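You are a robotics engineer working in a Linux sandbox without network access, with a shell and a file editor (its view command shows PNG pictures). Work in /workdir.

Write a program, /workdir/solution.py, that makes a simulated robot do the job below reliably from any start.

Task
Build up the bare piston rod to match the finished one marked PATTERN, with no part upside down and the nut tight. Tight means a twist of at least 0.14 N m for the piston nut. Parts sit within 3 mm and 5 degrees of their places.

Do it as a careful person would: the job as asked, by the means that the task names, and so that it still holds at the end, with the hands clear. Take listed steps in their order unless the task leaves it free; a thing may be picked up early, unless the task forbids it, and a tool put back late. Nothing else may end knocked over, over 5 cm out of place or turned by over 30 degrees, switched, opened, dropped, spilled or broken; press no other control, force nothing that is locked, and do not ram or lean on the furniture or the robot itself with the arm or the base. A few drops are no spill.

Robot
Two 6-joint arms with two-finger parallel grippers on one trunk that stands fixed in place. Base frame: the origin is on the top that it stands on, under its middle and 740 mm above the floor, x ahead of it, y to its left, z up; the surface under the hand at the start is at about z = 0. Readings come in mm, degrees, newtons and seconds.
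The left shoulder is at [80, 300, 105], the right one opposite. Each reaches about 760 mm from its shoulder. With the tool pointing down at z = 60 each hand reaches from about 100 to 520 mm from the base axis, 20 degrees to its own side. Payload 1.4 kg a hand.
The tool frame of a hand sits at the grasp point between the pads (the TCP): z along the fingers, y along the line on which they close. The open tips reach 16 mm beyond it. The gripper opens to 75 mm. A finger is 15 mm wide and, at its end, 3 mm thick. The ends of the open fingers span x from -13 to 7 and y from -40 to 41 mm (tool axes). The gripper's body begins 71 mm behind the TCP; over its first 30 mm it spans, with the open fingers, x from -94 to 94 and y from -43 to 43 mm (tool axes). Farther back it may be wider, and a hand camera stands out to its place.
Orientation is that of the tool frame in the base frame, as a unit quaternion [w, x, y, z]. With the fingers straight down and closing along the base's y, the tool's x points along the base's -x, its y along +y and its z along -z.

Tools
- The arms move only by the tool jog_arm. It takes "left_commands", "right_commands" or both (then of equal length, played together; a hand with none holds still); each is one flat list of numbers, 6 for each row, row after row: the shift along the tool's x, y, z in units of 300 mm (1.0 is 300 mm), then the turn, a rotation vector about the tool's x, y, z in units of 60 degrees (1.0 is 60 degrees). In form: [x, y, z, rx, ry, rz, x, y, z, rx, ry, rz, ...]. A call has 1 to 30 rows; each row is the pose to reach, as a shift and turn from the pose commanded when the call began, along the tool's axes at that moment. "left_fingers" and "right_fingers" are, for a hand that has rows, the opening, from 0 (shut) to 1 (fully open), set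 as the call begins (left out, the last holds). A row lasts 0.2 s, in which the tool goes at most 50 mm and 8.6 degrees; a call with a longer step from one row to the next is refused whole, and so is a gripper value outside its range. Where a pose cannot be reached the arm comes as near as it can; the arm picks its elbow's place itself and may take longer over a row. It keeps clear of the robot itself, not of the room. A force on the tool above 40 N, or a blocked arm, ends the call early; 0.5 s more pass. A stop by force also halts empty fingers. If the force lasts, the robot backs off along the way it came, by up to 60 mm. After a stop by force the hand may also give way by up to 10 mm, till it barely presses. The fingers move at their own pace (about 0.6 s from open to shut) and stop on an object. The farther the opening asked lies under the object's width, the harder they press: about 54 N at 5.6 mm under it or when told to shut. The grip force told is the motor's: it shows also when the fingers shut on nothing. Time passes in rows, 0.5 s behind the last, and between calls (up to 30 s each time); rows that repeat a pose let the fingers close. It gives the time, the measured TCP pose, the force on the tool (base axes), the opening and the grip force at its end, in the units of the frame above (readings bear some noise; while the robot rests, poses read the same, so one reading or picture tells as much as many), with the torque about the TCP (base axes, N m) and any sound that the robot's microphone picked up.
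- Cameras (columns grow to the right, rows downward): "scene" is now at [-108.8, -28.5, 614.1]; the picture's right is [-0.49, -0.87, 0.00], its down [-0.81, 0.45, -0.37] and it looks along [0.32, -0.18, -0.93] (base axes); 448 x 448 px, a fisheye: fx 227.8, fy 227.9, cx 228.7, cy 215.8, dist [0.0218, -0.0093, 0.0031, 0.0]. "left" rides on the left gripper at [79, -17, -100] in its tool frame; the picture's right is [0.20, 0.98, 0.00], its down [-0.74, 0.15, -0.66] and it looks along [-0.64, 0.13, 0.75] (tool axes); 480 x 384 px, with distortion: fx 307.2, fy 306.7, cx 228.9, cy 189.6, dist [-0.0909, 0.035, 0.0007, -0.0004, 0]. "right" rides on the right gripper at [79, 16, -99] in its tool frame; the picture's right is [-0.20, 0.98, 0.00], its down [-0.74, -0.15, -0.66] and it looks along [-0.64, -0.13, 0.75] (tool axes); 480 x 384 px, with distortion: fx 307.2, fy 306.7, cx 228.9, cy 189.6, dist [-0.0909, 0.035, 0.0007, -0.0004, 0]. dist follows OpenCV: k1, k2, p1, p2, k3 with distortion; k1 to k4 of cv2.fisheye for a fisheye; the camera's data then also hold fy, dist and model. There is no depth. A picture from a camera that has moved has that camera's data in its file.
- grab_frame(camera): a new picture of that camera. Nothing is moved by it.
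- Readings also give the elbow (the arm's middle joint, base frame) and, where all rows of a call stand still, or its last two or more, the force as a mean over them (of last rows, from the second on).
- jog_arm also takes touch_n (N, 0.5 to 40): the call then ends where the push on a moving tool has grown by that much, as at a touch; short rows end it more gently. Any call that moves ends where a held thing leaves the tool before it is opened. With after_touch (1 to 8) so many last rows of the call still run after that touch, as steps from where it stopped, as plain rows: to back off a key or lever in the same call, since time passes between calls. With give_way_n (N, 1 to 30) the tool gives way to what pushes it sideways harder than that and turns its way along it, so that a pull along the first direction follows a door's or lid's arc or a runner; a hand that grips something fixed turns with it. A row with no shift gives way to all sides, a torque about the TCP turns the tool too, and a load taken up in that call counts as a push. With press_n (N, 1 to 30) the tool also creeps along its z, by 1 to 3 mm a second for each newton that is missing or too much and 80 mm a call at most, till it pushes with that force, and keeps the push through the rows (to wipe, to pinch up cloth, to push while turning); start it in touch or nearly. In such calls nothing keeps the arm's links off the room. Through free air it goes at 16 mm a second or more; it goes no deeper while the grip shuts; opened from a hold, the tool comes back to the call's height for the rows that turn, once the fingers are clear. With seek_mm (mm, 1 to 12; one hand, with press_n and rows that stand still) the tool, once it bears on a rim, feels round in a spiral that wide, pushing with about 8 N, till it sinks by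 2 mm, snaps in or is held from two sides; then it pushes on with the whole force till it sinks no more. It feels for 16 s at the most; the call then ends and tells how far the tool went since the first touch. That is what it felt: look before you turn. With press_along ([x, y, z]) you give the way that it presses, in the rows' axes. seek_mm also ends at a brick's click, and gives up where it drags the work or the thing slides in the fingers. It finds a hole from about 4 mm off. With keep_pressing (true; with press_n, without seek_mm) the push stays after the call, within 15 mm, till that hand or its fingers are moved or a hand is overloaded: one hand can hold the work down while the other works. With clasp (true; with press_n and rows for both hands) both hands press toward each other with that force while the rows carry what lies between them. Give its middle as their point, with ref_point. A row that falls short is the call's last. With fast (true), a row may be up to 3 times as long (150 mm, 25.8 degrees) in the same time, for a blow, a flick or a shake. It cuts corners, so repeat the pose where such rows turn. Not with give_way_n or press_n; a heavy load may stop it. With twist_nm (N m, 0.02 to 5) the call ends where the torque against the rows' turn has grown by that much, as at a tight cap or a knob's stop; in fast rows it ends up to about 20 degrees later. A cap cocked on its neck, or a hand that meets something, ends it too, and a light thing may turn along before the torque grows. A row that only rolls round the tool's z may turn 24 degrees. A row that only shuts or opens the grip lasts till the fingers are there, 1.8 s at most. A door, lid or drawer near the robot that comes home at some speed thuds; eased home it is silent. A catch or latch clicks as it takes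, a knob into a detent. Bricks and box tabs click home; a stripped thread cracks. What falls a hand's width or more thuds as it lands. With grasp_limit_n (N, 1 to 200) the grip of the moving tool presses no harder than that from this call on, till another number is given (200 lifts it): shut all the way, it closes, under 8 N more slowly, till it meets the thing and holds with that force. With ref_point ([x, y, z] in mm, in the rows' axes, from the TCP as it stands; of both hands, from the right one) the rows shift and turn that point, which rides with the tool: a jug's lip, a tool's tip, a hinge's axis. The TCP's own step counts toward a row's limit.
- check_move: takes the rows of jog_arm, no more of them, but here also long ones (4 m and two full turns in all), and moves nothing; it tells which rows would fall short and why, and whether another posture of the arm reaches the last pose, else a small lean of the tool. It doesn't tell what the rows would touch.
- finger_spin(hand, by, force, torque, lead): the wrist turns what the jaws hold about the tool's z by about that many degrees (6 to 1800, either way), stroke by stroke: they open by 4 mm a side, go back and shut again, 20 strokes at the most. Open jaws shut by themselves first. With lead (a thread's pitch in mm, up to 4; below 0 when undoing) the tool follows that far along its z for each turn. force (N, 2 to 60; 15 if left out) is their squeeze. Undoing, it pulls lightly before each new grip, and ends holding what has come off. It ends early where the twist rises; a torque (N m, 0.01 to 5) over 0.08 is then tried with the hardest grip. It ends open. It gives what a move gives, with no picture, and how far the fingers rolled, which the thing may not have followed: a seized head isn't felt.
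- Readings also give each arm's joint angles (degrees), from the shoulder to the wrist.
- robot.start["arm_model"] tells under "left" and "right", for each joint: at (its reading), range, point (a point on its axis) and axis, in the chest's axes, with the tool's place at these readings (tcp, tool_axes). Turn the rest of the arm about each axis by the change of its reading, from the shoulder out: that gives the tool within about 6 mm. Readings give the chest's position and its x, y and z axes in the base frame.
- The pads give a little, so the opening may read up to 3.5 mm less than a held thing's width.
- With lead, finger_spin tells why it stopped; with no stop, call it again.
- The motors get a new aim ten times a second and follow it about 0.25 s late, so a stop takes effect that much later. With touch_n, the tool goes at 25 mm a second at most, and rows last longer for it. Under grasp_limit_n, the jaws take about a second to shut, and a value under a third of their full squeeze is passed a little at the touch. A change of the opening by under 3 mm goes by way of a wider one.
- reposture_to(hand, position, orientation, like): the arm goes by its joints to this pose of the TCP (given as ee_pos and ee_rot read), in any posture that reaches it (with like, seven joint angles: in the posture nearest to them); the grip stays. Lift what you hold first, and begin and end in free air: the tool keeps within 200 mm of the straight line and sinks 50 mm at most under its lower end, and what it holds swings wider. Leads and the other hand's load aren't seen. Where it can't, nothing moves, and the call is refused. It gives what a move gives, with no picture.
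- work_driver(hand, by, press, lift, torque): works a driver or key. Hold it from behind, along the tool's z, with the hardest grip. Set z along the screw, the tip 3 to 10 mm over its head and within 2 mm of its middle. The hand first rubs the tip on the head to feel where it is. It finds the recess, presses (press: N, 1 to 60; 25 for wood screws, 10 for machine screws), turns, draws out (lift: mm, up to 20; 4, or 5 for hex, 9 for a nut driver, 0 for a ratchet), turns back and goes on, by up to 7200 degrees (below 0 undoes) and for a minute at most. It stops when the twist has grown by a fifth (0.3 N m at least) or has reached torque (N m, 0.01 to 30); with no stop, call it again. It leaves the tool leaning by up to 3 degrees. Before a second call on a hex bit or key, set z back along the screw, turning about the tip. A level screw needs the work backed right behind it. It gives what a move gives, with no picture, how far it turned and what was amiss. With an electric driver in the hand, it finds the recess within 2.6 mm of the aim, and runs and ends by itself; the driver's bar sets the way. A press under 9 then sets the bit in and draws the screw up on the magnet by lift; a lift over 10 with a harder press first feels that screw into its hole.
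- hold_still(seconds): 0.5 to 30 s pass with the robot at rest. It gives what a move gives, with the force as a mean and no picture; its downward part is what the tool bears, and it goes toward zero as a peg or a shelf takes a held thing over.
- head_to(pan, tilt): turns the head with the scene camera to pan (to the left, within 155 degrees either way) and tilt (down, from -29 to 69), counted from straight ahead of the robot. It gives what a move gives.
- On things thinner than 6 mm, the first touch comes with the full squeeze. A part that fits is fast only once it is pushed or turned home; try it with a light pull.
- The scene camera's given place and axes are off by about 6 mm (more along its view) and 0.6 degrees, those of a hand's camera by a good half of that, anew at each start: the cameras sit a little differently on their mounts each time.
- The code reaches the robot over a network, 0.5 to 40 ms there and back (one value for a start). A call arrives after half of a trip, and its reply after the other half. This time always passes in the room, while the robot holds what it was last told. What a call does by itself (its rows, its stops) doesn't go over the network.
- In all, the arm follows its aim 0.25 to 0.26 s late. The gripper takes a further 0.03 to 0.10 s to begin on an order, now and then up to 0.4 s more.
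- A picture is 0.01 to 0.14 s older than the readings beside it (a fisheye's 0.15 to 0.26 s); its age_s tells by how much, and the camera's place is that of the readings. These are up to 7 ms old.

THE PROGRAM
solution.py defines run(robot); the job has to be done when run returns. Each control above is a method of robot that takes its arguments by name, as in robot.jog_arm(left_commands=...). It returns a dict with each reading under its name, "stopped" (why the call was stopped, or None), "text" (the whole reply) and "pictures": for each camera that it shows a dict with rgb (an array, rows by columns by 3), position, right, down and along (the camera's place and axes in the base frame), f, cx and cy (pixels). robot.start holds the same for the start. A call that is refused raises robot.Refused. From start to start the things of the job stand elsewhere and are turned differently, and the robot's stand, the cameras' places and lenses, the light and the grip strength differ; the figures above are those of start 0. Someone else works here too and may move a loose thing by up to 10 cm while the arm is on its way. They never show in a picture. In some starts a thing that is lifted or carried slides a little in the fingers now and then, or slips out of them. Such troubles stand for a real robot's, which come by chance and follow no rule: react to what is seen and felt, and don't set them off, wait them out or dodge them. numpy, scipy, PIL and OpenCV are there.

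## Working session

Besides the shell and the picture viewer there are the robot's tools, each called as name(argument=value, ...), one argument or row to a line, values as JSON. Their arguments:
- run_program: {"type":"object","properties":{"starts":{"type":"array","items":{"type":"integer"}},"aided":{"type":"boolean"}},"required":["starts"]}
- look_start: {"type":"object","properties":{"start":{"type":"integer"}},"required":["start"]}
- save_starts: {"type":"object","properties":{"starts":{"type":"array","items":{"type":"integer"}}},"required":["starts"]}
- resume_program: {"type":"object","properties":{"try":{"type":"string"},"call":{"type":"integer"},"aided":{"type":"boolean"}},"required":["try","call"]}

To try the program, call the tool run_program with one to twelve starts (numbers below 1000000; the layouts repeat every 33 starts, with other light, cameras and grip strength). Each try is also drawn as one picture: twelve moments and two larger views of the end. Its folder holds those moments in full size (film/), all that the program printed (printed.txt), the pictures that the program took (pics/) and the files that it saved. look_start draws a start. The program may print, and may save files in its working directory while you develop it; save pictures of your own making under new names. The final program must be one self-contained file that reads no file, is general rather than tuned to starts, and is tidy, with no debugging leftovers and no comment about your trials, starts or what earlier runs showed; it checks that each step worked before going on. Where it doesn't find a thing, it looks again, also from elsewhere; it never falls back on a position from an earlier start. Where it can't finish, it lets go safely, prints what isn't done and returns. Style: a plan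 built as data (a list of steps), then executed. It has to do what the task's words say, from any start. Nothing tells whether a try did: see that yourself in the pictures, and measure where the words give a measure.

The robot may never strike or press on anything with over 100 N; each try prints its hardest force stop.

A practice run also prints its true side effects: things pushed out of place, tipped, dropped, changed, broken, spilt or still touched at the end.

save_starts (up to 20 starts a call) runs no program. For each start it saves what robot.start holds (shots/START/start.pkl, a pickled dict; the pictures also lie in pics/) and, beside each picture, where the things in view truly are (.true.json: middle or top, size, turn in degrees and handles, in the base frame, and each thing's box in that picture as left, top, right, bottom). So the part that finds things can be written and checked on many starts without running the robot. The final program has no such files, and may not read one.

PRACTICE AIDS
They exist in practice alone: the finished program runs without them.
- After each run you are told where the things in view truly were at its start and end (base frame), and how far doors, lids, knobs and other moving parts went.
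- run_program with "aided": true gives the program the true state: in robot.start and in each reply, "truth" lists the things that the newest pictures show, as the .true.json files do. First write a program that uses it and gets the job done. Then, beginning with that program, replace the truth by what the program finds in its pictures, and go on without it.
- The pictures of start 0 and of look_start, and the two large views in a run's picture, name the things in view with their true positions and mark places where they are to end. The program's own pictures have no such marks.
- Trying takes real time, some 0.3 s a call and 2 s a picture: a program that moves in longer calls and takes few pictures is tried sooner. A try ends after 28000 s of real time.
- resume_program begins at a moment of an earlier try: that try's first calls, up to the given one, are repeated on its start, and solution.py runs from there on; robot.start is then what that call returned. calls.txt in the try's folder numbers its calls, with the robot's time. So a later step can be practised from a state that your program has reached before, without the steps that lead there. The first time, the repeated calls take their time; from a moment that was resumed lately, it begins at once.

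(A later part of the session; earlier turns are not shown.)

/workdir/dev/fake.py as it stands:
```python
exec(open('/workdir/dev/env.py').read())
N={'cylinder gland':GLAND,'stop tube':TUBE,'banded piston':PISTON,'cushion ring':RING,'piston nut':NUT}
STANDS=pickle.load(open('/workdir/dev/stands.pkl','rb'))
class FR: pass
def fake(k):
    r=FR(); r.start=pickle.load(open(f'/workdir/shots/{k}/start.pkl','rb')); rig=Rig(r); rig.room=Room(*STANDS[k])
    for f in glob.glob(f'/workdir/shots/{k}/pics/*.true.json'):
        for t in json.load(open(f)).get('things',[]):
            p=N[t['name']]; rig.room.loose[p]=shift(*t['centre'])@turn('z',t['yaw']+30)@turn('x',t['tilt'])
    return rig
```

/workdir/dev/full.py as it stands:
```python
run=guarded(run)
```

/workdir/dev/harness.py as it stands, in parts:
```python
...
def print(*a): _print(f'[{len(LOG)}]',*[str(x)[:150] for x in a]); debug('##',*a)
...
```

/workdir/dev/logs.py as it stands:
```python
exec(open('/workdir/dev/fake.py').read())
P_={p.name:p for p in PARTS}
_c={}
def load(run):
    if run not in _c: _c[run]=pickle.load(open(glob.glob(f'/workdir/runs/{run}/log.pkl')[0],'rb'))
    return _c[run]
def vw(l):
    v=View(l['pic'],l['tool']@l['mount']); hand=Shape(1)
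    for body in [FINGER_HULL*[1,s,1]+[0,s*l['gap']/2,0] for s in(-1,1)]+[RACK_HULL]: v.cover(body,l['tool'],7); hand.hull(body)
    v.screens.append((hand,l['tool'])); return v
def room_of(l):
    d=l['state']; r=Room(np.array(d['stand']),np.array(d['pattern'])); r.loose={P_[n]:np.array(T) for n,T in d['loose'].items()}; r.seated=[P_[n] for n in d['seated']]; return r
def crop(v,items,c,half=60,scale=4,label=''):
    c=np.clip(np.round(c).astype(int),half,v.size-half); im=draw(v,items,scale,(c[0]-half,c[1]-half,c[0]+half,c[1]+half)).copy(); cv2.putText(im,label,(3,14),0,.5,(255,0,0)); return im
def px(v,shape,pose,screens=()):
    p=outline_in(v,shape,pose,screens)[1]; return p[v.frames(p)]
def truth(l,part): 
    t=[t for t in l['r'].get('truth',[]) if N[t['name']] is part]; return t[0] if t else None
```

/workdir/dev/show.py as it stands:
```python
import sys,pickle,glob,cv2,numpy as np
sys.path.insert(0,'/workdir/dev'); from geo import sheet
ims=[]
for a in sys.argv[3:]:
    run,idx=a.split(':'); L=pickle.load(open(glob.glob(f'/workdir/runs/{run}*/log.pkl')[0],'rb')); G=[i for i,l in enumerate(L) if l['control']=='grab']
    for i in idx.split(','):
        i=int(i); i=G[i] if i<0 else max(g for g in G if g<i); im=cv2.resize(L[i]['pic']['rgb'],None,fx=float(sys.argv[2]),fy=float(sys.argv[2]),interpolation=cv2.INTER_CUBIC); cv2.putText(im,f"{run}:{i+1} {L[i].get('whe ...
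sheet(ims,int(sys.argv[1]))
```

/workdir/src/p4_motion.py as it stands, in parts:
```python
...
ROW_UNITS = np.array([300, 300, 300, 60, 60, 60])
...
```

run_program(
  starts=[33,34,35,36,37,38,39,40,41,42,43,44],
  aided=true,
)

```text
start 33: the program ran to its end; ended at 913 s after 491 calls; force stops 0; side effects: none; picture: runs/016_start33/film.png
truly, at the start (base frame, mm): 
truly, at the end (base frame, mm): cylinder gland middle [230.0, -25.0, 70.0], turned -54.0 degrees; stop tube middle [230.0, -25.0, 103.0], turned -144.0 degrees; banded piston middle [230.0, -25.0, 155.0], turned -91.0 degrees; cushion ring middle [230.0, -24.0, 174.0], turned -137.0 degrees; piston nut middle [230.0, -25.0, 189.0], turned -150.0 degrees
[143] put the stop tube on the rod: the stop tube does not go down the rod
[285] screw the nut tight: the robot refused a move: row 1 steps farther than a row can; nothing moved
[491] Done.
[491] calls 491 real 2079

start 34: the program ran to its end; ended at 862 s after 381 calls; force stops 0; side effects: none; picture: runs/016_start34/film.png
truly, at the start (base frame, mm): cylinder gland middle [379.0, 230.0, 18.0], turned -77.0 degrees; stop tube middle [380.0, -68.0, 15.0], turned 16.0 degrees; banded piston middle [155.0, -223.0, 13.0], turned -26.0 degrees; cushion ring middle [300.0, 234.0, 6.0], turned -172.0 degrees; piston nut middle [390.0, -137.0, 9.0], turned -91.0 degrees
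truly, at the end (base frame, mm): cylinder gland middle [330.0, 25.0, 70.0], turned -14.0 degrees; stop tube middle [330.0, 25.0, 103.0], turned 6.0 degrees; banded piston middle [330.0, 25.0, 155.0], turned 132.0 degrees; cushion ring middle [330.0, 25.0, 174.0], turned 114.0 degrees; piston nut middle [330.0, 25.0, 189.0], turned 17.0 degrees
[196] put the cushion ring on the rod: the cushion ring does not go down the rod
[224] put the cushion ring on the rod: the cushion ring does not go down the rod
[381] Done.
[381] calls 381 real 1684

start 35: the program ran to its end; ended at 684 s after 345 calls; force stops 0; side effects: none; picture: runs/016_start35/film.png
truly, at the start (base frame, mm): cylinder gland middle [418.0, 134.0, 18.0], turned -62.0 degrees; stop tube middle [355.0, -196.0, 15.0], turned 129.0 degrees; banded piston middle [446.0, -176.0, 13.0], turned 139.0 degrees; cushion ring middle [302.0, 240.0, 6.0], turned -171.0 degrees; piston nut middle [416.0, -275.0, 9.0], turned -5.0 degrees
truly, at the end (base frame, mm): cylinder gland middle [380.0, -25.0, 70.0], turned -23.0 degrees; stop tube middle [380.0, -25.0, 103.0], turned -94.0 degrees; banded piston middle [380.0, -25.0, 155.0], turned 19.0 degrees; cushion ring middle [380.0, -25.0, 174.0], turned 58.0 degrees; piston nut middle [380.0, -25.0, 189.0], turned -34.0 degrees
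[345] Done.
[345] calls 345 real 1432

start 36: the program ran to its end; ended at 948 s after 547 calls; force stops 0; side effects: none; picture: runs/016_start36/film.png
truly, at the start (base frame, mm): cylinder gland middle [297.0, 217.0, 18.0], turned -96.0 degrees; stop tube middle [189.0, -33.0, 15.0], turned 75.0 degrees; banded piston middle [323.0, -228.0, 13.0], turned -153.0 degrees; cushion ring middle [419.0, 327.0, 6.0], turned 142.0 degrees; piston nut middle [236.0, -302.0, 9.0], turned 3.0 degrees
truly, at the end (base frame, mm): cylinder gland middle [327.0, 257.0, 26.0], turned -97.0 degrees; stop tube middle [189.0, -33.0, 15.0], turned 75.0 degrees; banded piston middle [323.0, -228.0, 13.0], turned -153.0 degrees; cushion ring middle [419.0, 327.0, 6.0], turned 142.0 degrees; piston nut middle [236.0, -302.0, 9.0], turned 3.0 degrees
[26] calibrate the right arm: the right arm finds no clear way
[63] put the gland on the rod: the fingers missed the gland
[119] put the gland on the rod: not found: gland
[170] put the gland on the rod: not found: gland
[220] put the gland on the rod: not found: gland
[273] put the gland on the rod: not found: gland
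[324] put the gland on the rod: not found: gland
[379] put the gland on the rod: not found: gland
[436] put the gland on the rod: not found: gland
[491] put the gland on the rod: not found: gland
[545] put the gland on the rod: not found: gland
[545] Not done: put the gland on the rod; put the stop tube on the rod; put the piston on the rod; put the cushion ring on the rod; put the nut on the rod; 
[547] calls 547 real 1573

start 37: the program ran to its end; ended at 910 s after 402 calls; force stops 0; side effects: none; picture: runs/016_start37/film.png
truly, at the start (base frame, mm): cylinder gland middle [340.0, 164.0, 18.0], turned -103.0 degrees; stop tube middle [455.0, -185.0, 15.0], turned 98.0 degrees; banded piston middle [271.0, -329.0, 13.0], turned -6.0 degrees; cushion ring middle [367.0, 93.0, 6.0], turned 1.0 degrees
truly, at the end (base frame, mm): cylinder gland middle [330.0, -25.0, 70.0], turned 13.0 degrees; stop tube middle [330.0, -25.0, 103.0], turned 123.0 degrees; banded piston middle [330.0, -25.0, 155.0], turned -175.0 degrees; cushion ring middle [330.0, -25.0, 174.0], turned 33.0 degrees; piston nut middle [330.0, -25.0, 189.0], turned 155.0 degrees
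[82] put the gland on the rod: the robot refused a move: row 1 steps farther than a row can; nothing moved
[202] put the cushion ring on the rod: the cushion ring does not go down the rod
[233] put the cushion ring on the rod: the cushion ring does not go down the rod
[402] Done.
[402] calls 402 real 1887

start 38: the program ran to its end; ended at 808 s after 465 calls; force stops 0; side effects: none; picture: runs/016_start38/film.png
truly, at the start (base frame, mm): cylinder gland middle [225.0, 100.0, 18.0], turned -90.0 degrees; stop tube middle [202.0, -211.0, 15.0], turned -54.0 degrees; cushion ring middle [313.0, 144.0, 6.0], turned -42.0 degrees
truly, at the end (base frame, mm): cylinder gland middle [230.0, -75.0, 70.0], turned -56.0 degrees; stop tube middle [230.0, -75.0, 103.0], turned -146.0 degrees; banded piston middle [230.0, -75.0, 155.0], turned 81.0 degrees; cushion ring middle [230.0, -75.0, 174.0], turned 145.0 degrees; piston nut middle [230.0, -75.0, 189.0], turned -105.0 degrees
[204] put the cushion ring on the rod: the cushion ring sits 22 mm too high
[330] screw the nut tight: the fingers missed the nut
[465] Done.
[465] calls 465 real 1561

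start 39: the program ran to its end; ended at 678 s after 366 calls; force stops 0; side effects: none; picture: runs/016_start39/film.png
truly, at the start (base frame, mm): 
truly, at the end (base frame, mm): cylinder gland middle [286.0, 39.0, 70.0], turned -72.0 degrees; stop tube middle [286.0, 39.0, 103.0], turned -93.0 degrees; banded piston middle [287.0, 39.0, 155.0], turned -172.0 degrees; cushion ring middle [287.0, 39.0, 174.0], turned -159.0 degrees; piston nut middle [286.0, 39.0, 189.0], turned -82.0 degrees
[60] put the gland on the rod: the left arm was stopped: stopped in row 12 (left hand): the held thing left the tool; the commanded pose is now the measure
[366] Done.
[366] calls 366 real 1375

start 40: the program ran to its end; ended at 205 s after 99 calls; force stops 0; side effects: none; picture: runs/016_start40/film.png
truly, at the start (base frame, mm): cylinder gland middle [273.0, 181.0, 18.0], turned -69.0 degrees; stop tube middle [287.0, -209.0, 15.0], turned 2.0 degrees; banded piston middle [315.0, -29.0, 13.0], turned 149.0 degrees; cushion ring middle [276.0, 54.0, 6.0], turned -119.0 degrees
truly, at the end (base frame, mm): cylinder gland middle [266.0, -119.0, 18.0], turned 167.0 degrees; stop tube middle [287.0, -209.0, 15.0], turned 2.0 degrees; banded piston middle [315.0, -29.0, 13.0], turned 149.0 degrees; cushion ring middle [276.0, 54.0, 6.0], turned -119.0 degrees; piston nut middle [419.0, -63.0, 9.0], turned 26.0 degrees
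[81] put the gland on the rod: the right hand cannot reach that pose
[82] put the gland on the rod: the right hand cannot reach that pose
[83] put the gland on the rod: the right hand cannot reach that pose
[84] put the gland on the rod: the right hand cannot reach that pose
[85] put the gland on the rod: the right hand cannot reach that pose
[86] put the gland on the rod: the right hand cannot reach that pose
[87] put the gland on the rod: the right hand cannot reach that pose
[88] put the gland on the rod: the right hand cannot reach that pose
[89] put the gland on the rod: the right hand cannot reach that pose
[90] put the gland on the rod: the right hand cannot reach that pose
[90] Not done: put the gland on the rod; put the stop tube on the rod; put the piston on the rod; put the cushion ring on the rod; put the nut on the rod; 
[99] calls 99 real 379

start 41: the program ran to its end; ended at 715 s after 456 calls; force stops 0; side effects: none; picture: runs/016_start41/film.png
truly, at the start (base frame, mm): cylinder gland middle [233.0, 138.0, 18.0], turned -86.0 degrees; stop tube middle [432.0, -199.0, 15.0], turned 73.0 degrees; banded piston middle [462.0, -81.0, 13.0], turned -6.0 degrees; cushion ring middle [369.0, -138.0, 6.0], turned 98.0 degrees; piston nut middle [234.0, -143.0, 9.0], turned 52.0 degrees
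truly, at the end (base frame, mm): cylinder gland middle [380.0, -25.0, 70.0], turned -48.0 degrees; stop tube middle [380.0, -25.0, 103.0], turned 91.0 degrees; banded piston middle [380.0, -25.0, 155.0], turned -18.0 degrees; cushion ring middle [380.0, -25.0, 174.0], turned 74.0 degrees; piston nut middle [380.0, -25.0, 189.0], turned 48.0 degrees
[63] put the gland on the rod: the robot refused a move: row 1 steps farther than a row can; nothing moved
[110] put the stop tube on the rod: the fingers missed the stop tube
[456] Done.
[456] calls 456 real 1367

start 42: the program ran to its end; ended at 623 s after 343 calls; force stops 0; side effects: none; picture: runs/016_start42/film.png
truly, at the start (base frame, mm): cylinder gland middle [216.0, 184.0, 18.0], turned -75.0 degrees; stop tube middle [239.0, 49.0, 15.0], turned 76.0 degrees; banded piston middle [465.0, 107.0, 13.0], turned 121.0 degrees; cushion ring middle [370.0, 140.0, 6.0], turned 84.0 degrees; piston nut middle [264.0, -54.0, 9.0], turned 36.0 degrees
truly, at the end (base frame, mm): cylinder gland middle [330.0, 25.0, 70.0], turned -32.0 degrees; stop tube middle [330.0, 25.0, 103.0], turned 88.0 degrees; banded piston middle [330.0, 25.0, 155.0], turned -116.0 degrees; cushion ring middle [330.0, 25.0, 174.0], turned 90.0 degrees; piston nut middle [330.0, 25.0, 189.0], turned 19.0 degrees
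[77] put the gland on the rod: the robot refused a move: row 1 steps farther than a row can; nothing moved
[343] Done.
[343] calls 343 real 1285

start 43: the program ran to its end; ended at 788 s after 420 calls; force stops 0; side effects: none; picture: runs/016_start43/film.png
truly, at the start (base frame, mm): cylinder gland middle [208.0, 236.0, 18.0], turned -91.0 degrees; stop tube middle [305.0, -202.0, 15.0], turned 8.0 degrees; banded piston middle [260.0, 156.0, 13.0], turned 109.0 degrees; cushion ring middle [342.0, 151.0, 6.0], turned 99.0 degrees; piston nut middle [258.0, -85.0, 9.0], turned -16.0 degrees
truly, at the end (base frame, mm): cylinder gland middle [280.0, 25.0, 70.0], turned -168.0 degrees; stop tube middle [280.0, 25.0, 103.0], turned 100.0 degrees; banded piston middle [280.0, 25.0, 155.0], turned 106.0 degrees; cushion ring middle [280.0, 25.0, 174.0], turned 98.0 degrees; piston nut middle [280.0, 25.0, 189.0], turned -55.0 degrees
[165] put the stop tube on the rod: the right arm was stopped on its way: stopped in row 18 (right hand): the held thing left the tool; the commanded pose i
[271] put the nut on the rod: the right arm was stopped on its way: stopped in row 25 (right hand): the held thing left the tool; the commanded pose is now 
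[420] Done.
[420] calls 420 real 1445

start 44: the program ran to its end; ended at 713 s after 336 calls; force stops 0; side effects: none; picture: runs/016_start44/film.png
truly, at the start (base frame, mm): cylinder gland middle [410.0, 114.0, 18.0], turned -95.0 degrees; stop tube middle [224.0, -204.0, 15.0], turned -144.0 degrees; banded piston middle [149.0, -78.0, 13.0], turned -56.0 degrees; cushion ring middle [449.0, -36.0, 6.0], turned -12.0 degrees; piston nut middle [436.0, -300.0, 9.0], turned 14.0 degrees
truly, at the end (base frame, mm): cylinder gland middle [387.0, 44.0, 18.0], turned -62.0 degrees; stop tube middle [224.0, -204.0, 15.0], turned -144.0 degrees; banded piston middle [149.0, -78.0, 13.0], turned -56.0 degrees; cushion ring middle [449.0, -36.0, 6.0], turned -12.0 degrees
[68] put the gland on the rod: the left arm was stopped on its way: stopped in row 15 (left hand): the held thing left the tool; the commanded pose is now 
[85] put the gland on the rod: the fingers missed the gland
[99] put the gland on the rod: the right arm finds no clear way
[147] put the gland on the rod: the right arm was stopped: stopped in row 12 (right hand): the held thing left the tool; the commanded pose is now the measu
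[167] put the gland on the rod: the fingers missed the gland
[234] put the gland on the rod: not found: gland
[242] put the gland on the rod: the right arm finds no clear way
[303] put the gland on the rod: not found: gland
[323] put the gland on the rod: the fingers missed the gland
[334] put the gland on the rod: the right arm finds no clear way
[334] Not done: put the gland on the rod; put the stop tube on the rod; put the piston on the rod; put the cushion ring on the rod; put the nut on the rod; 
[336] calls 336 real 1229
```

```bash
cd /workdir; cut -c1-230 runs/016_start35/debug.txt | grep -v "stroke 0"
```

```text
[41] pattern 0.65 0.9 [11.9  2.6 -3.   0.5  0.3 -1.5]
[41] compare [(0.87, -0.9), (0.72, -0.2), (0.57, -0.4), (0.79, 0.9), (0.76, -1.5)]
[54] pick gland left 18.86 [424.6 129.4  16.4]
[61] at grasp 0.65 [ 0.   0.3 -0.8] 0.78 [-0.4, -0.3, 1.2]
[64] in hand gland 0.69 [-0.  -0.2  0. ] 0.1 53.4
[64] handover 47.68 [207.9 -27.9 184.8]
[66] in hand gland 0.66 [0. 0. 0.] 0.5 53.4
[68] taker sees 0.69 [-0.8  0.5  1.2  0.2  1.5 -0. ]
[71] taker sees 0.71 [ 0.4  0.3 -2.8  1.5 -2.   0. ]
[78] in hand gland 0.83 [-0.4  0.3  0.1] 1.4 45.1
[81] in hand gland 0.82 [-0.6 -0.1  0.1] 0.7 45.1
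[81] rod right 16.92 0.71 [-0.5  0.4 -0.3 -0.2 -0.1  0.1]
[85] in hand gland 0.82 [-0.1 -0.   0. ] 0.0 45.1
[85] again 0.83 [-1.3  0.7  0.1  0.3  0.   0.3]
[89] down 89.32 [-4.4  0.2  1.4 -0.1] [-0.7, -0.3, -0.8] True
[90] press 88.85 [-5.3 -0.2  2.6 -0. ] [1.4, -3.0, 5.7]
[91] in hand gland 0.77 [-0.1  0.1 -0.5] 2.9 44.8
[92] seek 34.42 [0.5 1.6 0.5 0.1] [2.6, 1.6, -3.3] stopped in row 5 (right hand): it sank and bears again, or is held from two sides; the commanded pose is now the measured one
[93] down -0.46 [-1.   0.3  0.2  0. ] [-0.4, -0.4, 1.0] False
[94] in hand gland 0.57 [-0.1 -0.1  0. ] 1.8 44.8
[99] side view 0.53 0.7 [ 0.1 -1.9  0.1 -0.3 -0.2  0.1]
[99] on rod gland 0.84 1.0 [ 0.2 -0.2 -0.5 -0.4  0.1 -0. ]
[99] pick stop tube right 11.94 [ 356.2 -201.7   12.7]
[109] at grasp 0.84 [-0.  -0.3  0.2] 1.24 [1.5, 0.5, -0.1]
[112] in hand stop tube 0.96 [-1.   0.3  1. ] 1.3 32.6
[115] in hand stop tube 0.87 [ 0.3  0.1 -0.4] 0.1 32.6
[115] rod right 10.91 0.79 [-0.4  1.  -1.4 -0.2  0.4  0.3]
[120] in hand stop tube 0.82 [ 0.3  0.1 -0.3] 0.1 32.6
[120] again 0.63 [ 0.4 -1.7 -0.   0.5 -0.  -0. ]
[127] down 0.29 [ 1.5 -1.  -1.   0.3] [0.8, -1.9, 5.4] False
[128] in hand stop tube 0.5 [ 0.3  0.  -0.3] 0.4 32.6
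[133] side view 0.69 0.72 [-0.7 -2.5  0.5 -0.4 -0.1 -0.3]
[133] on rod stop tube 0.94 1.0 [-0.   0.3 -1.   0.3 -0.2 -0. ]
[133] pick piston right 9.66 [ 450.  -182.8    9.8]
[140] at grasp 0.76 [-0.3  1.  -0.8] 0.32 [1.0, -1.1, 1.5]
[143] in hand piston 0.87 [-0.1 -0.4 -0.3] 2.7 45.1
[145] in hand piston 0.69 [0.1 0.  0.2] 0.5 45.1
[145] rod right 10.04 0.67 [-0.4  0.6 -0.5 -0.1  0.4  0.2]
[150] in hand piston 0.68 [ 0.1 -0.  -0.2] 0.3 45.1
[150] again 0.62 [-0.7 -1.   0.3  0.7 -0.2 -0.2]
[156] down 31.65 [-0.6 -0.3 -0.2 -0.1] [-1.6, 1.2, -2.8] True
[157] press 18.48 [-0.5  0.6  0.  -0.7] [1.7, -3.5, 5.1]
[158] in hand piston 0.75 [ 0.1 -0.   0.3] 0.3 45.1
[159] seek 13.0 [-0.2  0.7  0.8 -1.5] [0.2, 1.0, -0.7] stopped in row 5 (right hand): it sank and bears again, or is held from two sides; the commanded pose is now the measured one
[160] down 10.87 [-0.   0.2  0.7 -1. ] [2.3, 0.2, -1.0] True
[161] press 6.58 [-0.4  1.   0.7 -1.7] [2.5, -2.1, 4.2]
[162] in hand piston 0.73 [ 0.5  0.2 -0. ] 1.0 45.1
[163] seek -1.82 [ 0.1  0.7  0.9 -0.8] [0.2, -0.2, -0.3] stopped in row 5 (right hand): it sank and bears again, or is held from two sides; the commanded pose is now the measured one
[168] side view 0.64 0.73 [ 1.7 -1.  -1.4  0.4  0.4  0.3]
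[168] on rod piston 0.5 1.0 [-0.5  0.2  1.  -0.3 -2.  -0. ]
[168] pick cushion ring left 7.5 [308.7 237.6   4.6]
[175] at grasp 0.85 [ 0.4  0.8 -0.5] 0.37 [1.0, 0.3, 1.1]
[178] in hand cushion ring 0.79 [-1.1  0.3  2. ] 0.4 24.6
[181] in hand cushion ring 0.75 [ 0.4 -0.2 -0.4] 0.1 24.6
[181] rod left 5.63 0.7 [ 2.4  1.8 -2.3 -0.2  0.2 -0.3]
[184] in hand cushion ring 0.84 [ 1.3 -0.2 -1.8] 0.6 24.6
[184] again 0.72 [-1.2 -0.3 -0.3  0.1 -0.1  0.3]
[187] down 12.82 [-0.1 -0.9  0.2  0.6] [-1.9, 3.2, -1.1] True
[188] press 4.05 [ 0.3 -1.   0.3  0.6] [-3.8, 2.1, 2.0]
[189] in hand cushion ring 0.76 [ 0.2 -0.  -0.4] 1.1 24.6
[190] seek 2.82 [ 1.4 -0.3  2.1  6.6] [-0.9, -3.6, 9.5] None
[191] down 4.38 [ 0.4 -1.7  0.   3.7] [-2.1, -2.9, 3.3] True
[192] press 3.42 [ 0.7 -2.   0.5  4.5] [-5.9, -1.5, 9.5]
[193] in hand cushion ring 0.74 [-0.2 -0.   0.3] 0.9 24.6
[194] seek 2.54 [-0.5  1.2  0.8  9.4] [-0.2, 0.8, 10.1] None
[195] down 3.84 [ 0.2 -1.3 -0.6  3.4] [-0.1, 0.2, 1.3] True
[196] press 2.85 [ 0.4 -1.8 -0.4  4.6] [-5.8, -0.2, 10.0]
[197] in hand cushion ring 0.74 [ 0.  -0.  -0.2] 0.7 24.6
[198] seek 2.52 [ 3.  -3.5  4.4  6.4] [-8.2, -5.4, 12.8] None
[199] down 0.33 [ 3.3 -3.4 -1.4  1.5] [-12.9, -6.2, 18.4] False
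[200] in hand cushion ring 0.72 [-0.1 -0.  -0.1] 0.8 24.6
[205] side view 0.6 0.71 [-1.1 -0.2 -2.3  0.7 -0.3  0.4]
[205] on rod cushion ring 0.69 1.0 [ 0.4 -0.   1.4 -0.3  0.  -0. ]
[205] pick nut right 12.51 [ 417.3 -282.4    9.3]
[212] at grasp 0.67 [ 0.2 -0.5 -0.9] 0.55 [0.2, 0.0, 0.5]
[215] in hand nut 0.89 [-1.  -0.   1.3] 0.6 18.2
[217] in hand nut 0.85 [-0.4 -0.2  0.2] 1.3 18.2
[217] rod right 11.1 0.81 [ 0.3 -0.3 -0.6 -0.1  0.4  0.3]
[220] in hand nut 0.85 [-0.7 -0.2  0.9] 0.2 18.2
[220] again 0.67 [-0.2  0.8  0.2  0.2 -0.   0.2]
[225] down -1.03 [-0.   0.2  0.2 -0.2] [1.0, -0.5, 3.3] False
[226] in hand nut 0.83 [ 0.1  0.1 -0. ] 0.2 18.2
[231] side view 0.66 0.77 [-0.1 -1.8  0.2 -0.3 -0.1 -0.1]
[231] on rod nut 0.76 1.0 [-0.4  0.4 10.3  0.8 -0.3 39.3]
[233] side view 0.71 0.73 [-0.  -2.  -0.2 -0.5 -0.1 -0.3]
[233] on rod nut 0.71 1.0 [-0.4  0.4 10.4  0.3  0.1 39.2]
[233] stroke right 6.14 17 50
[236] nut view 0.53 [-2.3 -2.  -0.3  1.  -0.2  0. ]
[335]    stop stopped in row 6 (right hand): the torque grew by the amount asked; the commanded pose is  -0.08
[336]    twist 0.46 0.0
[337]    twist 0.31 0.0
[338]    twist 0.67 0.0
[339]    twist 0.87 0.4
[344] side view 0.71 0.69 [-0.6 -0.4  0.2  0.2  0.2 -0.4]
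[344] compare [(0.86, -1.0), (0.89, -0.6), (0.69, 0.3), (0.81, 0.1), (0.84, -1.3)]
[345] ## Done.
[345] ## calls 345 real 1432
```

```bash
cd /workdir && for s in 36 40; do echo == $s; cut -c1-200 runs/016_start$s/debug.txt | head -22; done; echo == 44; cut -c1-200 runs/016_start44/debug.txt
```

```text
== 36
[26] ## calibrate the right arm: the right arm finds no clear way
[26]    trouble [('gland', 297.0, 217.0, 18.0, 180), ('stop ', 189.0, -33.0, 15.0, 0), ('pisto', 323.0, -228.0, 13.0, 0), ('cushi', 419.0, 327.0, 6.0, 0), ('nut', 236.0, -302.0, 9.0, 0)]
[42] pattern 0.72 0.87 [ 3.7 -1.9 -1.6  0.7  0.7 -0.2]
[42] compare [(0.86, 0.0), (0.8, -0.1), (0.62, 0.0), (0.94, -1.2), (0.61, 0.3)]
[51] pick gland left 18.86 [303.6 219.5  15.6]
[62] at grasp 0.07 [ 0.8  0.  -0.7] 0.63 [-0.4, -0.6, -0.8]
[63] ## put the gland on the rod: the fingers missed the gland
[63]    trouble [('gland', 327.0, 253.0, 26.0, 100), ('stop ', 189.0, -33.0, 15.0, 0), ('pisto', 323.0, -228.0, 13.0, 0), ('cushi', 419.0, 327.0, 6.0, 0), ('nut', 236.0, -302.0, 9.0, 0)]
[119] ## put the gland on the rod: not found: gland
[119]    trouble [('gland', 327.0, 257.0, 26.0, 100), ('stop ', 189.0, -33.0, 15.0, 0), ('pisto', 323.0, -228.0, 13.0, 0), ('cushi', 419.0, 327.0, 6.0, 0), ('nut', 236.0, -302.0, 9.0, 0)]
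[170] ## put the gland on the rod: not found: gland
[170]    trouble [('gland', 327.0, 257.0, 26.0, 100), ('stop ', 189.0, -33.0, 15.0, 0), ('pisto', 323.0, -228.0, 13.0, 0), ('cushi', 419.0, 327.0, 6.0, 0), ('nut', 236.0, -302.0, 9.0, 0)]
[220] ## put the gland on the rod: not found: gland
[220]    trouble [('gland', 327.0, 257.0, 26.0, 100), ('stop ', 189.0, -33.0, 15.0, 0), ('pisto', 323.0, -228.0, 13.0, 0), ('cushi', 419.0, 327.0, 6.0, 0), ('nut', 236.0, -302.0, 9.0, 0)]
[273] ## put the gland on the rod: not found: gland
[273]    trouble [('gland', 327.0, 257.0, 26.0, 100), ('stop ', 189.0, -33.0, 15.0, 0), ('pisto', 323.0, -228.0, 13.0, 0), ('cushi', 419.0, 327.0, 6.0, 0), ('nut', 236.0, -302.0, 9.0, 0)]
[324] ## put the gland on the rod: not found: gland
[324]    trouble [('gland', 327.0, 257.0, 26.0, 100), ('stop ', 189.0, -33.0, 15.0, 0), ('pisto', 323.0, -228.0, 13.0, 0), ('cushi', 419.0, 327.0, 6.0, 0), ('nut', 236.0, -302.0, 9.0, 0)]
[379] ## put the gland on the rod: not found: gland
[379]    trouble [('gland', 327.0, 257.0, 26.0, 100), ('stop ', 189.0, -33.0, 15.0, 0), ('pisto', 323.0, -228.0, 13.0, 0), ('cushi', 419.0, 327.0, 6.0, 0), ('nut', 236.0, -302.0, 9.0, 0)]
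[436] ## put the gland on the rod: not found: gland
[436]    trouble [('gland', 327.0, 257.0, 26.0, 100), ('stop ', 189.0, -33.0, 15.0, 0), ('pisto', 323.0, -228.0, 13.0, 0), ('cushi', 419.0, 327.0, 6.0, 0), ('nut', 236.0, -302.0, 9.0, 0)]
== 40
[38] pattern 0.62 0.88 [-4.5  2.  -1.6  0.2 -0.3 -3.1]
[38] compare [(0.9, -0.5), (0.8, 0.1), (0.57, 0.2), (0.83, 0.0), (0.7, -0.5)]
[51] pick gland left 18.86 [261.  180.1  18.2]
[62] at grasp 0.54 [-0.3  0.7 -0.8] 1.05 [-1.1, 0.8, 0.3]
[65] in hand gland 0.67 [ 0.3 -0.1 -0.7] 0.3 53.5
[65] handover 49.16 [ 241.3 -124.5  162.7]
[67] in hand gland 0.66 [-0.7  0.2  3.7] 1.6 53.4
[69] taker sees 0.61 [-7.5 -3.8 -0.2 -2.7  2.5 -0.3]
[75] taker sees 0.67 [ 1.5 -0.1 -1.4  3.5 -1.9  0.1]
[80] in hand gland 0.73 [-1.4  0.8  1.3] 1.2 45.6
[81] ## put the gland on the rod: the right hand cannot reach that pose
[81]    trouble [('gland', 241.0, -127.0, 147.0, 96), ('stop ', 287.0, -209.0, 15.0, 0), ('pisto', 315.0, -29.0, 13.0, 0), ('cushi', 276.0, 54.0, 6.0, 0), ('nut', 419.0, -63.0, 9.0, 0)]
[82] ## put the gland on the rod: the right hand cannot reach that pose
[82]    trouble [('gland', 241.0, -128.0, 147.0, 96), ('stop ', 287.0, -209.0, 15.0, 0), ('pisto', 315.0, -29.0, 13.0, 0), ('cushi', 276.0, 54.0, 6.0, 0), ('nut', 419.0, -63.0, 9.0, 0)]
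[83] ## put the gland on the rod: the right hand cannot reach that pose
[83]    trouble [('gland', 241.0, -128.0, 147.0, 96), ('stop ', 287.0, -209.0, 15.0, 0), ('pisto', 315.0, -29.0, 13.0, 0), ('cushi', 276.0, 54.0, 6.0, 0), ('nut', 419.0, -63.0, 9.0, 0)]
[84] ## put the gland on the rod: the right hand cannot reach that pose
[84]    trouble [('gland', 241.0, -128.0, 147.0, 96), ('stop ', 287.0, -209.0, 15.0, 0), ('pisto', 315.0, -29.0, 13.0, 0), ('cushi', 276.0, 54.0, 6.0, 0), ('nut', 419.0, -63.0, 9.0, 0)]
[85] ## put the gland on the rod: the right hand cannot reach that pose
[85]    trouble [('gland', 240.0, -128.0, 147.0, 96), ('stop ', 287.0, -209.0, 15.0, 0), ('pisto', 315.0, -29.0, 13.0, 0), ('cushi', 276.0, 54.0, 6.0, 0), ('nut', 419.0, -63.0, 9.0, 0)]
[86] ## put the gland on the rod: the right hand cannot reach that pose
[86]    trouble [('gland', 240.0, -128.0, 147.0, 96), ('stop ', 287.0, -209.0, 15.0, 0), ('pisto', 315.0, -29.0, 13.0, 0), ('cushi', 276.0, 54.0, 6.0, 0), ('nut', 419.0, -63.0, 9.0, 0)]
== 44
[43] pattern 0.68 0.98 [25.9  1.6 -4.   0.3  0.9 -0.7]
[43] compare [(0.89, -1.1), (0.83, -0.1), (0.62, -0.7), (0.76, -1.5), (0.62, -1.6)]
[57] pick gland left 18.86 [424.2 115.2  19.7]
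[64] at grasp 0.71 [ 0.1  1.5 -0.1] 0.53 [2.3, -1.9, -0.2]
[67] in hand gland 0.7 [ 0.2 -0.3  0.2] 0.1 53.6
[67] handover 51.64 [256.5 -40.8 121.3]
[68] ## put the gland on the rod: the left arm was stopped on its way: stopped in row 15 (left hand): the held thing left the tool; the commanded pose is now the measured one
[68]    trouble [('gland', 397.0, 61.0, 18.0, 0), ('stop ', 224.0, -204.0, 15.0, 0), ('pisto', 149.0, -78.0, 13.0, 0), ('cushi', 449.0, -36.0, 6.0, 0), ('nut', 436.0, -300.0, 9.0, 0)]
[75] pick gland right 7.83 [410.7  62.1  15.8]
[84] at grasp 0.69 [-0.2  0.6  1.8] 0.71 [-2.4, -5.5, 0.4]
[85] ## put the gland on the rod: the fingers missed the gland
[85]    trouble [('gland', 397.0, 61.0, 18.0, 0), ('stop ', 224.0, -204.0, 15.0, 0), ('pisto', 149.0, -78.0, 13.0, 0), ('cushi', 449.0, -36.0, 6.0, 0)]
[99] ## put the gland on the rod: the right arm finds no clear way
[99]    trouble [('gland', 397.0, 61.0, 18.0, 0), ('stop ', 224.0, -204.0, 15.0, 0), ('pisto', 149.0, -78.0, 13.0, 0), ('cushi', 449.0, -36.0, 6.0, 0)]
[136] pick gland right 7.6 [409.3  60.9  16.7]
[145] at grasp 0.71 [ 1.1 -0.5  0.6] 0.75 [-0.2, -0.4, 0.9]
[147] ## put the gland on the rod: the right arm was stopped: stopped in row 12 (right hand): the held thing left the tool; the commanded pose is now the measured one
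[147]    trouble [('gland', 388.0, 44.0, 18.0, 0), ('stop ', 224.0, -204.0, 15.0, 0), ('pisto', 149.0, -78.0, 13.0, 0), ('cushi', 449.0, -36.0, 6.0, 0)]
[154] pick gland right 8.75 [401.1  45.4  15.7]
[166] at grasp 0.67 [1.1 0.2 2.9] 0.59 [0.6, 2.0, -0.3]
[167] ## put the gland on the rod: the fingers missed the gland
[167]    trouble [('gland', 387.0, 44.0, 18.0, 0), ('stop ', 224.0, -204.0, 15.0, 0), ('pisto', 149.0, -78.0, 13.0, 0), ('cushi', 449.0, -36.0, 6.0, 0)]
[234] ## put the gland on the rod: not found: gland
[234]    trouble [('gland', 387.0, 44.0, 18.0, 0), ('stop ', 224.0, -204.0, 15.0, 0), ('pisto', 149.0, -78.0, 13.0, 0), ('cushi', 449.0, -36.0, 6.0, 0)]
[242] ## put the gland on the rod: the right arm finds no clear way
[242]    trouble [('gland', 387.0, 44.0, 18.0, 0), ('stop ', 224.0, -204.0, 15.0, 0), ('pisto', 149.0, -78.0, 13.0, 0), ('cushi', 449.0, -36.0, 6.0, 0)]
[303] ## put the gland on the rod: not found: gland
[303]    trouble [('gland', 387.0, 44.0, 18.0, 0), ('stop ', 224.0, -204.0, 15.0, 0), ('pisto', 149.0, -78.0, 13.0, 0), ('cushi', 449.0, -36.0, 6.0, 0)]
[308] pick gland right 11.79 [400.8  45.   15.1]
[322] at grasp 0.69 [ 0.7 -0.1  2.5] 0.47 [-0.4, -0.9, -1.1]
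[323] ## put the gland on the rod: the fingers missed the gland
[323]    trouble [('gland', 387.0, 44.0, 18.0, 0), ('stop ', 224.0, -204.0, 15.0, 0), ('pisto', 149.0, -78.0, 13.0, 0), ('cushi', 449.0, -36.0, 6.0, 0)]
[334] ## put the gland on the rod: the right arm finds no clear way
[334]    trouble [('gland', 387.0, 44.0, 18.0, 0), ('stop ', 224.0, -204.0, 15.0, 0), ('pisto', 149.0, -78.0, 13.0, 0), ('cushi', 449.0, -36.0, 6.0, 0)]
[334] ## Not done: put the gland on the rod; put the stop tube on the rod; put the piston on the rod; put the cushion ring on the rod; put the nut on the rod; screw the nut tight; compare the rod with
[336] ## calls 336 real 1229
```

```bash
cd /workdir && python dev/show.py 3 1.0 016_start36:53,62,70 016_start44:84,145,166 && for s in 33 37 41 42; do python - <<E
exec(open('/workdir/dev/logs.py').read())
L=load('016_start$s')
for i,l in enumerate(L):
    if l['r'] is None:
        a=l['args']; k=[k for k in a if 'commands' in k][0]; r=np.array(a[k]).reshape(-1,6)*ROW_UNITS
        print($s,i+1,k,len(r),r[0],{x:y for x,y in a.items() if x!=k},'prev',[(m['control'],m.get('where'),m['r']['stopped']) for m in L[i-3:i]])
E
done
```

```text
33 285 right_commands 16 [1.7  0.44 0.41 6.42 0.24 6.54] {'twist_nm': 0.25} prev [('jog_arm', None, None), ('jog_arm', None, None), ('jog_arm', None, None)]
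37 82 right_commands 2 [-4.52  3.86  0.04  0.82  2.23  8.69] {} prev [('grab', 'hand_over', None), ('jog_arm', None, None), ('jog_arm', None, None)]
41 63 left_commands 7 [ 7.34  1.23 10.25 -1.71 -0.95 10.62] {} prev [('jog_arm', None, None), ('grab', 'pick_up', None), ('jog_arm', None, None)]
42 77 right_commands 9 [-13.77 -10.52   4.7    2.42   1.71   8.76] {} prev [('grab', 'hand_over', None), ('jog_arm', None, None), ('jog_arm', None, None)]
```

View /workdir/dev/m.png

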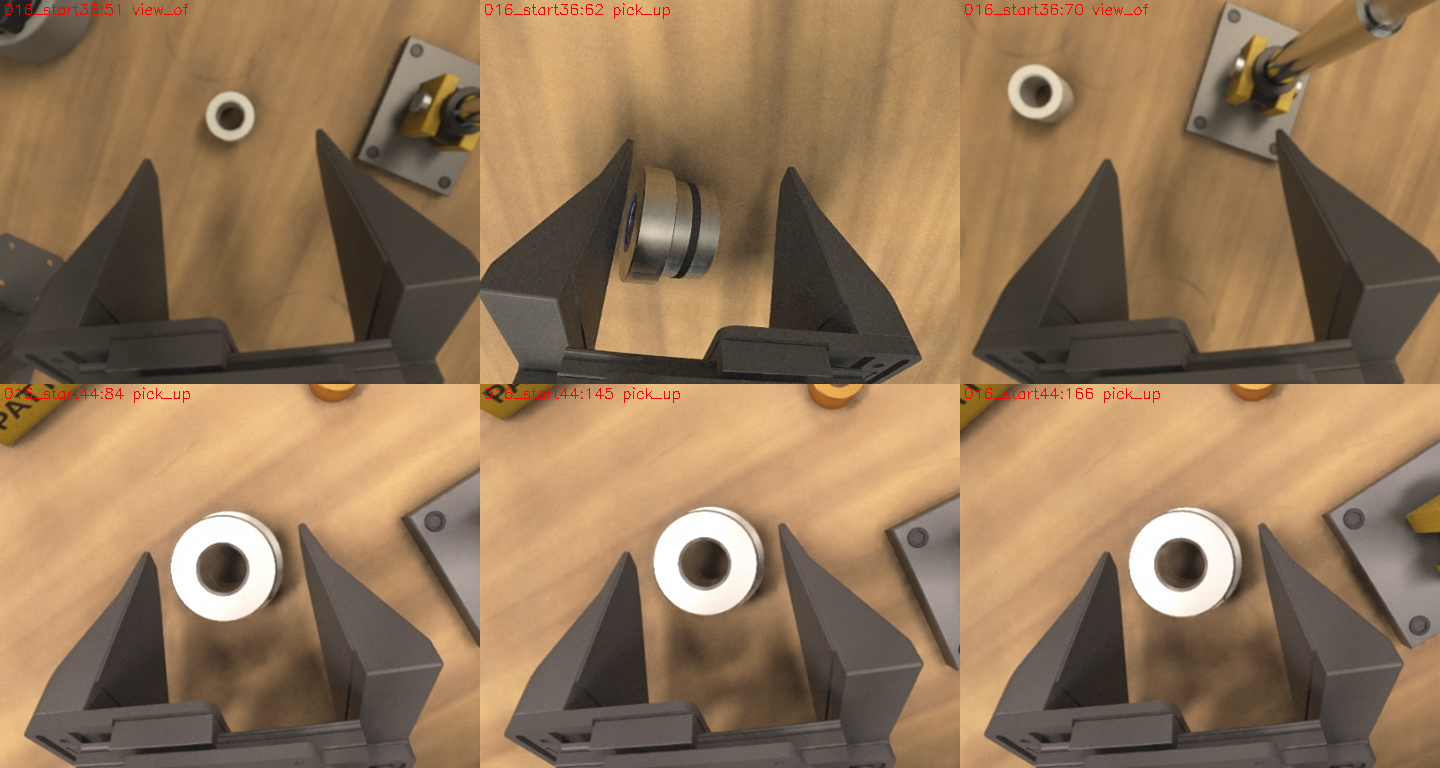

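```bash
cd /workdir && cat > dev/trace.py <<'E'
exec(open('/workdir/dev/logs.py').read())
run,a,b,name=sys.argv[1],int(sys.argv[2]),int(sys.argv[3]),sys.argv[4]
L=load(run); last=None
for i in range(a-1,min(b,len(L))):
    l=L[i]; r=l['r']
    if r is None: print(i+1,'REFUSED'); continue
    A=l.get('args',{}); k=[k for k in A if 'commands' in k]; s=k[0][:-9] if k else l.get('cam',last or 'left'); s=s if s!='scene' else 'left'; last=s
    t=[(t['centre'],round(t['tilt'])) for t in r.get('truth',[]) if name in t['name']]
    print(i+1,r['clock'],l['control'][:4],l.get('where',''),s[0],len(A[k[0]])//6 if k else '',{x[-8:]:round(y,2) for x,y in A.items() if np.isscalar(y)},np.round(r[s+'_ee_pos']),r[s+'_finger_gap'],np.round(r[s+'_force']),t,(r['stopped'] or '')[:70],r.get('sound',''))
E
python dev/trace.py 016_start36 52 64 gland; python dev/trace.py 016_start44 136 148 gland;  python dev/trace.py 016_start41 56 64 gland; python dev/trace.py 016_start42 68 77 gland
```

```text
52 128.3 jog_  r 14 {} [ 228. -416.  247.] 74.9 [ 0. -0. -1.] [([297.0, 217.0, 18.0], 180)]  
53 131.3 jog_  l 12 {} [298. 215. 102.] 74.9 [-1.  0. -0.] [([315.0, 228.0, 18.0], 180)]  
56 125.6 jog_  l 3 {} [234. 134.  33.] 72.0 [ 0. -0.  1.] [([233.0, 138.0, 18.0], 180)]  
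57 126.3 jog_  l 1 {} [233. 134.  33.] 72.0 [ 0. -1.  0.] [([233.0, 138.0, 18.0], 180)]  
68 150.6 jog_  r 2 {} [242.  26. 211.] 75.0 [-0. -2.  0.] [([250.0, 38.0, 185.0], 97)]  
69 151.3 jog_  r 1 {} [243.  25. 210.] 75.0 [-1. -0.  0.] [([250.0, 38.0, 185.0], 97)]  
70 152.0 jog_  r 1 {} [242.  26. 210.] 75.0 [-1. -1.  1.] [([250.0, 38.0, 185.0], 97)]  
71 153.6 jog_  r 1 {'_fingers': 0.0} [242.  26. 210.] 45.4 [-1. -2.  2.] [([249.0, 38.0, 185.0], 97)]  
72 154.5 jog_  l 1 {'_fingers': 1.0} [240.  39. 211.] 75.0 [-1.  2. -2.] [([251.0, 35.0, 172.0], 96)]  
73 156.2 jog_  l 6 {} [222.  73. 235.] 75.0 [-0. -1. -0.] [([248.0, 34.0, 165.0], 96)]  Traceback (most recent call last):
  File "/workdir/dev/trace.py", line 9, in <module>
    print(i+1,r['clock'],l['control'][:4],l.get('where',''),s[0],len(A[k[0]])//6 if k else '',{x[-8:]:round(y,2) for x,y in A.items() if np.isscalar(y)},np.round(r[s+'_ee_pos']),r[s+'_finger_gap'],np.round(r[s+'_force']),t,(r['stopped'] or '')[:70],r.get('sound',''))
              ~^^^^^^^^^
KeyError: 'clock'
Traceback (most recent call last):
  File "/workdir/dev/trace.py", line 9, in <module>
    print(i+1,r['clock'],l['control'][:4],l.get('where',''),s[0],len(A[k[0]])//6 if k else '',{x[-8:]:round(y,2) for x,y in A.items() if np.isscalar(y)},np.round(r[s+'_ee_pos']),r[s+'_finger_gap'],np.round(r[s+'_force']),t,(r['stopped'] or '')[:70],r.get('sound',''))
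              ~^^^^^^^^^
KeyError: 'clock'
Traceback (most recent call last):
  File "/workdir/dev/trace.py", line 9, in <module>
    print(i+1,r['clock'],l['control'][:4],l.get('where',''),s[0],len(A[k[0]])//6 if k else '',{x[-8:]:round(y,2) for x,y in A.items() if np.isscalar(y)},np.round(r[s+'_ee_pos']),r[s+'_finger_gap'],np.round(r[s+'_force']),t,(r['stopped'] or '')[:70],r.get('sound',''))
              ~^^^^^^^^^
KeyError: 'clock'
Traceback (most recent call last):
  File "/workdir/dev/trace.py", line 9, in <module>
    print(i+1,r['clock'],l['control'][:4],l.get('where',''),s[0],len(A[k[0]])//6 if k else '',{x[-8:]:round(y,2) for x,y in A.items() if np.isscalar(y)},np.round(r[s+'_ee_pos']),r[s+'_finger_gap'],np.round(r[s+'_force']),t,(r['stopped'] or '')[:70],r.get('sound',''))
              ~^^^^^^^^^
KeyError: 'clock'
```

```bash
cd /workdir && python - <<'E'
s=open('dev/trace.py').read()
s=s.replace("    print(i+1,r['clock']","    if 'clock' not in r: print(i+1,'grab',l.get('where'),t); continue\n    print(i+1,r['clock']")
open('dev/trace.py','w').write(s)
E
python dev/trace.py 016_start36 52 64 gland; python dev/trace.py 016_start44 141 148 gland;  python dev/trace.py 016_start41 57 64 gland; python dev/trace.py 016_start42 73 77 gland; grep -A3 "taker sees" runs/016_start42/debug.txt | head -8
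```

```text
52 128.3 jog_  r 14 {} [ 228. -416.  247.] 74.9 [ 0. -0. -1.] [([297.0, 217.0, 18.0], 180)]  
53 131.3 jog_  l 12 {} [298. 215. 102.] 74.9 [-1.  0. -0.] [([315.0, 228.0, 18.0], 180)]  
54 grab pick_up [([322.0, 232.0, 18.0], 180)]
55 132.8 jog_  l 1 {'_fingers': 0.96} [298. 214. 102.] 72.2 [1. 1. 0.] [([343.0, 246.0, 18.0], 180)]  
56 134.8 jog_  l 7 {} [316. 226.  58.] 72.2 [ 0. -0.  0.] [([343.0, 246.0, 18.0], 180)]  
57 135.9 jog_  l 3 {} [320. 214.  45.] 72.2 [-1. -3.  7.] [([345.0, 237.0, 26.0], 156)]  
58 137.0 jog_  l 2 {} [317. 234.  27.] 72.2 [ 1. -1.  2.] [([335.0, 250.0, 26.0], 101)]  
59 137.9 jog_  l 2 {} [314. 228.  31.] 72.2 [ 2. -0.  1.] [([335.0, 250.0, 26.0], 101)]  
60 138.7 jog_  l 1 {} [315. 226.  33.] 72.2 [-1. -2. -1.] [([335.0, 250.0, 26.0], 101)]  
61 139.4 jog_  l 1 {} [316. 225.  34.] 72.2 [-0. -1. -1.] [([335.0, 250.0, 26.0], 101)]  
62 grab pick_up [([335.0, 250.0, 26.0], 101)]
63 141.2 jog_  l 1 {'_fingers': 0.0} [319. 225.  35.] 37.4 [-0. -1. -0.] [([327.0, 253.0, 26.0], 100)]  
64 143.2 hold  l  {'seconds': 1.5} [319. 225.  35.] 37.4 [ 1. -1.  0.] [([327.0, 253.0, 26.0], 100)]  
141 334.8 jog_  r 1 {'_fingers': 0.96} [403.  59.  99.] 71.8 [1. 0. 2.] [([397.0, 61.0, 18.0], 0)]  
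142 336.6 jog_  r 6 {} [404.  60.  59.] 71.8 [-0. -1.  0.] [([397.0, 61.0, 18.0], 0)]  
143 337.3 jog_  r 1 {} [405.  61.  57.] 71.8 [-1. -1. -1.] [([397.0, 61.0, 18.0], 0)]  
144 338.5 jog_  r 3 {} [405.  62.  33.] 71.8 [-0. -0.  1.] [([397.0, 61.0, 18.0], 0)]  
145 grab pick_up [([397.0, 61.0, 18.0], 0)]
146 340.0 jog_  r 1 {'_fingers': 0.0} [405.  61.  34.] 45.6 [1. 2. 1.] [([397.0, 62.0, 18.0], 0)]  
147 343.3 jog_  r 12 {} [405.  63.  99.] 0.0 [ 0. -1. -0.] [([388.0, 44.0, 18.0], 0)] stopped in row 12 (right hand): the held thing left the tool; the comm 
148 345.3 hold  r  {'seconds': 1.5} [405.  63.  99.] 0.0 [ 0. -0. -1.] [([388.0, 44.0, 18.0], 0)]  
57 126.3 jog_  l 1 {} [233. 134.  33.] 72.0 [ 0. -1.  0.] [([233.0, 138.0, 18.0], 180)]  
58 grab pick_up [([233.0, 138.0, 18.0], 180)]
59 127.8 jog_  l 1 {'_fingers': 0.0} [233. 134.  32.] 53.6 [-2.  1.  0.] [([234.0, 138.0, 18.0], 180)]  
60 130.7 jog_  l 12 {} [235. 135.  99.] 53.6 [ 1. -0. -5.] [([236.0, 139.0, 84.0], 179)]  
61 grab pick_up [([236.0, 139.0, 84.0], 179)]
62 138.1 jog_  l 30 {} [267. -83. 207.] 53.6 [ 0.  0. -3.] [([267.0, -95.0, 201.0], 92)]  
63 REFUSED
64 140.2 hold  l  {'seconds': 1.5} [267. -83. 207.] 53.6 [-0.  1. -4.] [([267.0, -95.0, 201.0], 92)]  
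73 156.2 jog_  l 6 {} [222.  73. 235.] 75.0 [-0. -1. -0.] [([248.0, 34.0, 165.0], 96)]  
74 grab hand_over [([248.0, 34.0, 165.0], 96)]
75 160.2 jog_  l 16 {} [238. 429. 257.] 75.0 [-0. -1. -0.] [([248.0, 34.0, 165.0], 96)]  
76 167.3 jog_  r 30 {} [270.  38. 299.] 45.4 [-3. -0. -6.] [([285.0, 42.0, 274.0], 51)]  
77 REFUSED
[64] taker sees 0.71 [-1.2  0.9  1.3 -2.   0.6 -0. ]
[67] taker sees 0.58 [-0.2 -0.8 -2.   1.8  0.4 -0. ]
[74] in hand gland 0.6 [-0.7  0.5  1.3] 0.3 45.4
[77] ## put the gland on the rod: the robot refused a move: row 1 steps farther than a row can; nothing moved
[77]    trouble [('gland', 285.0, 42.0, 274.0, 51), ('stop ', 239.0, 49.0, 15.0, 0), ('pisto', 465.0, 107.0, 13.0, 0), ('cushi', 370.0, 140.0, 6.0, 0)]
```

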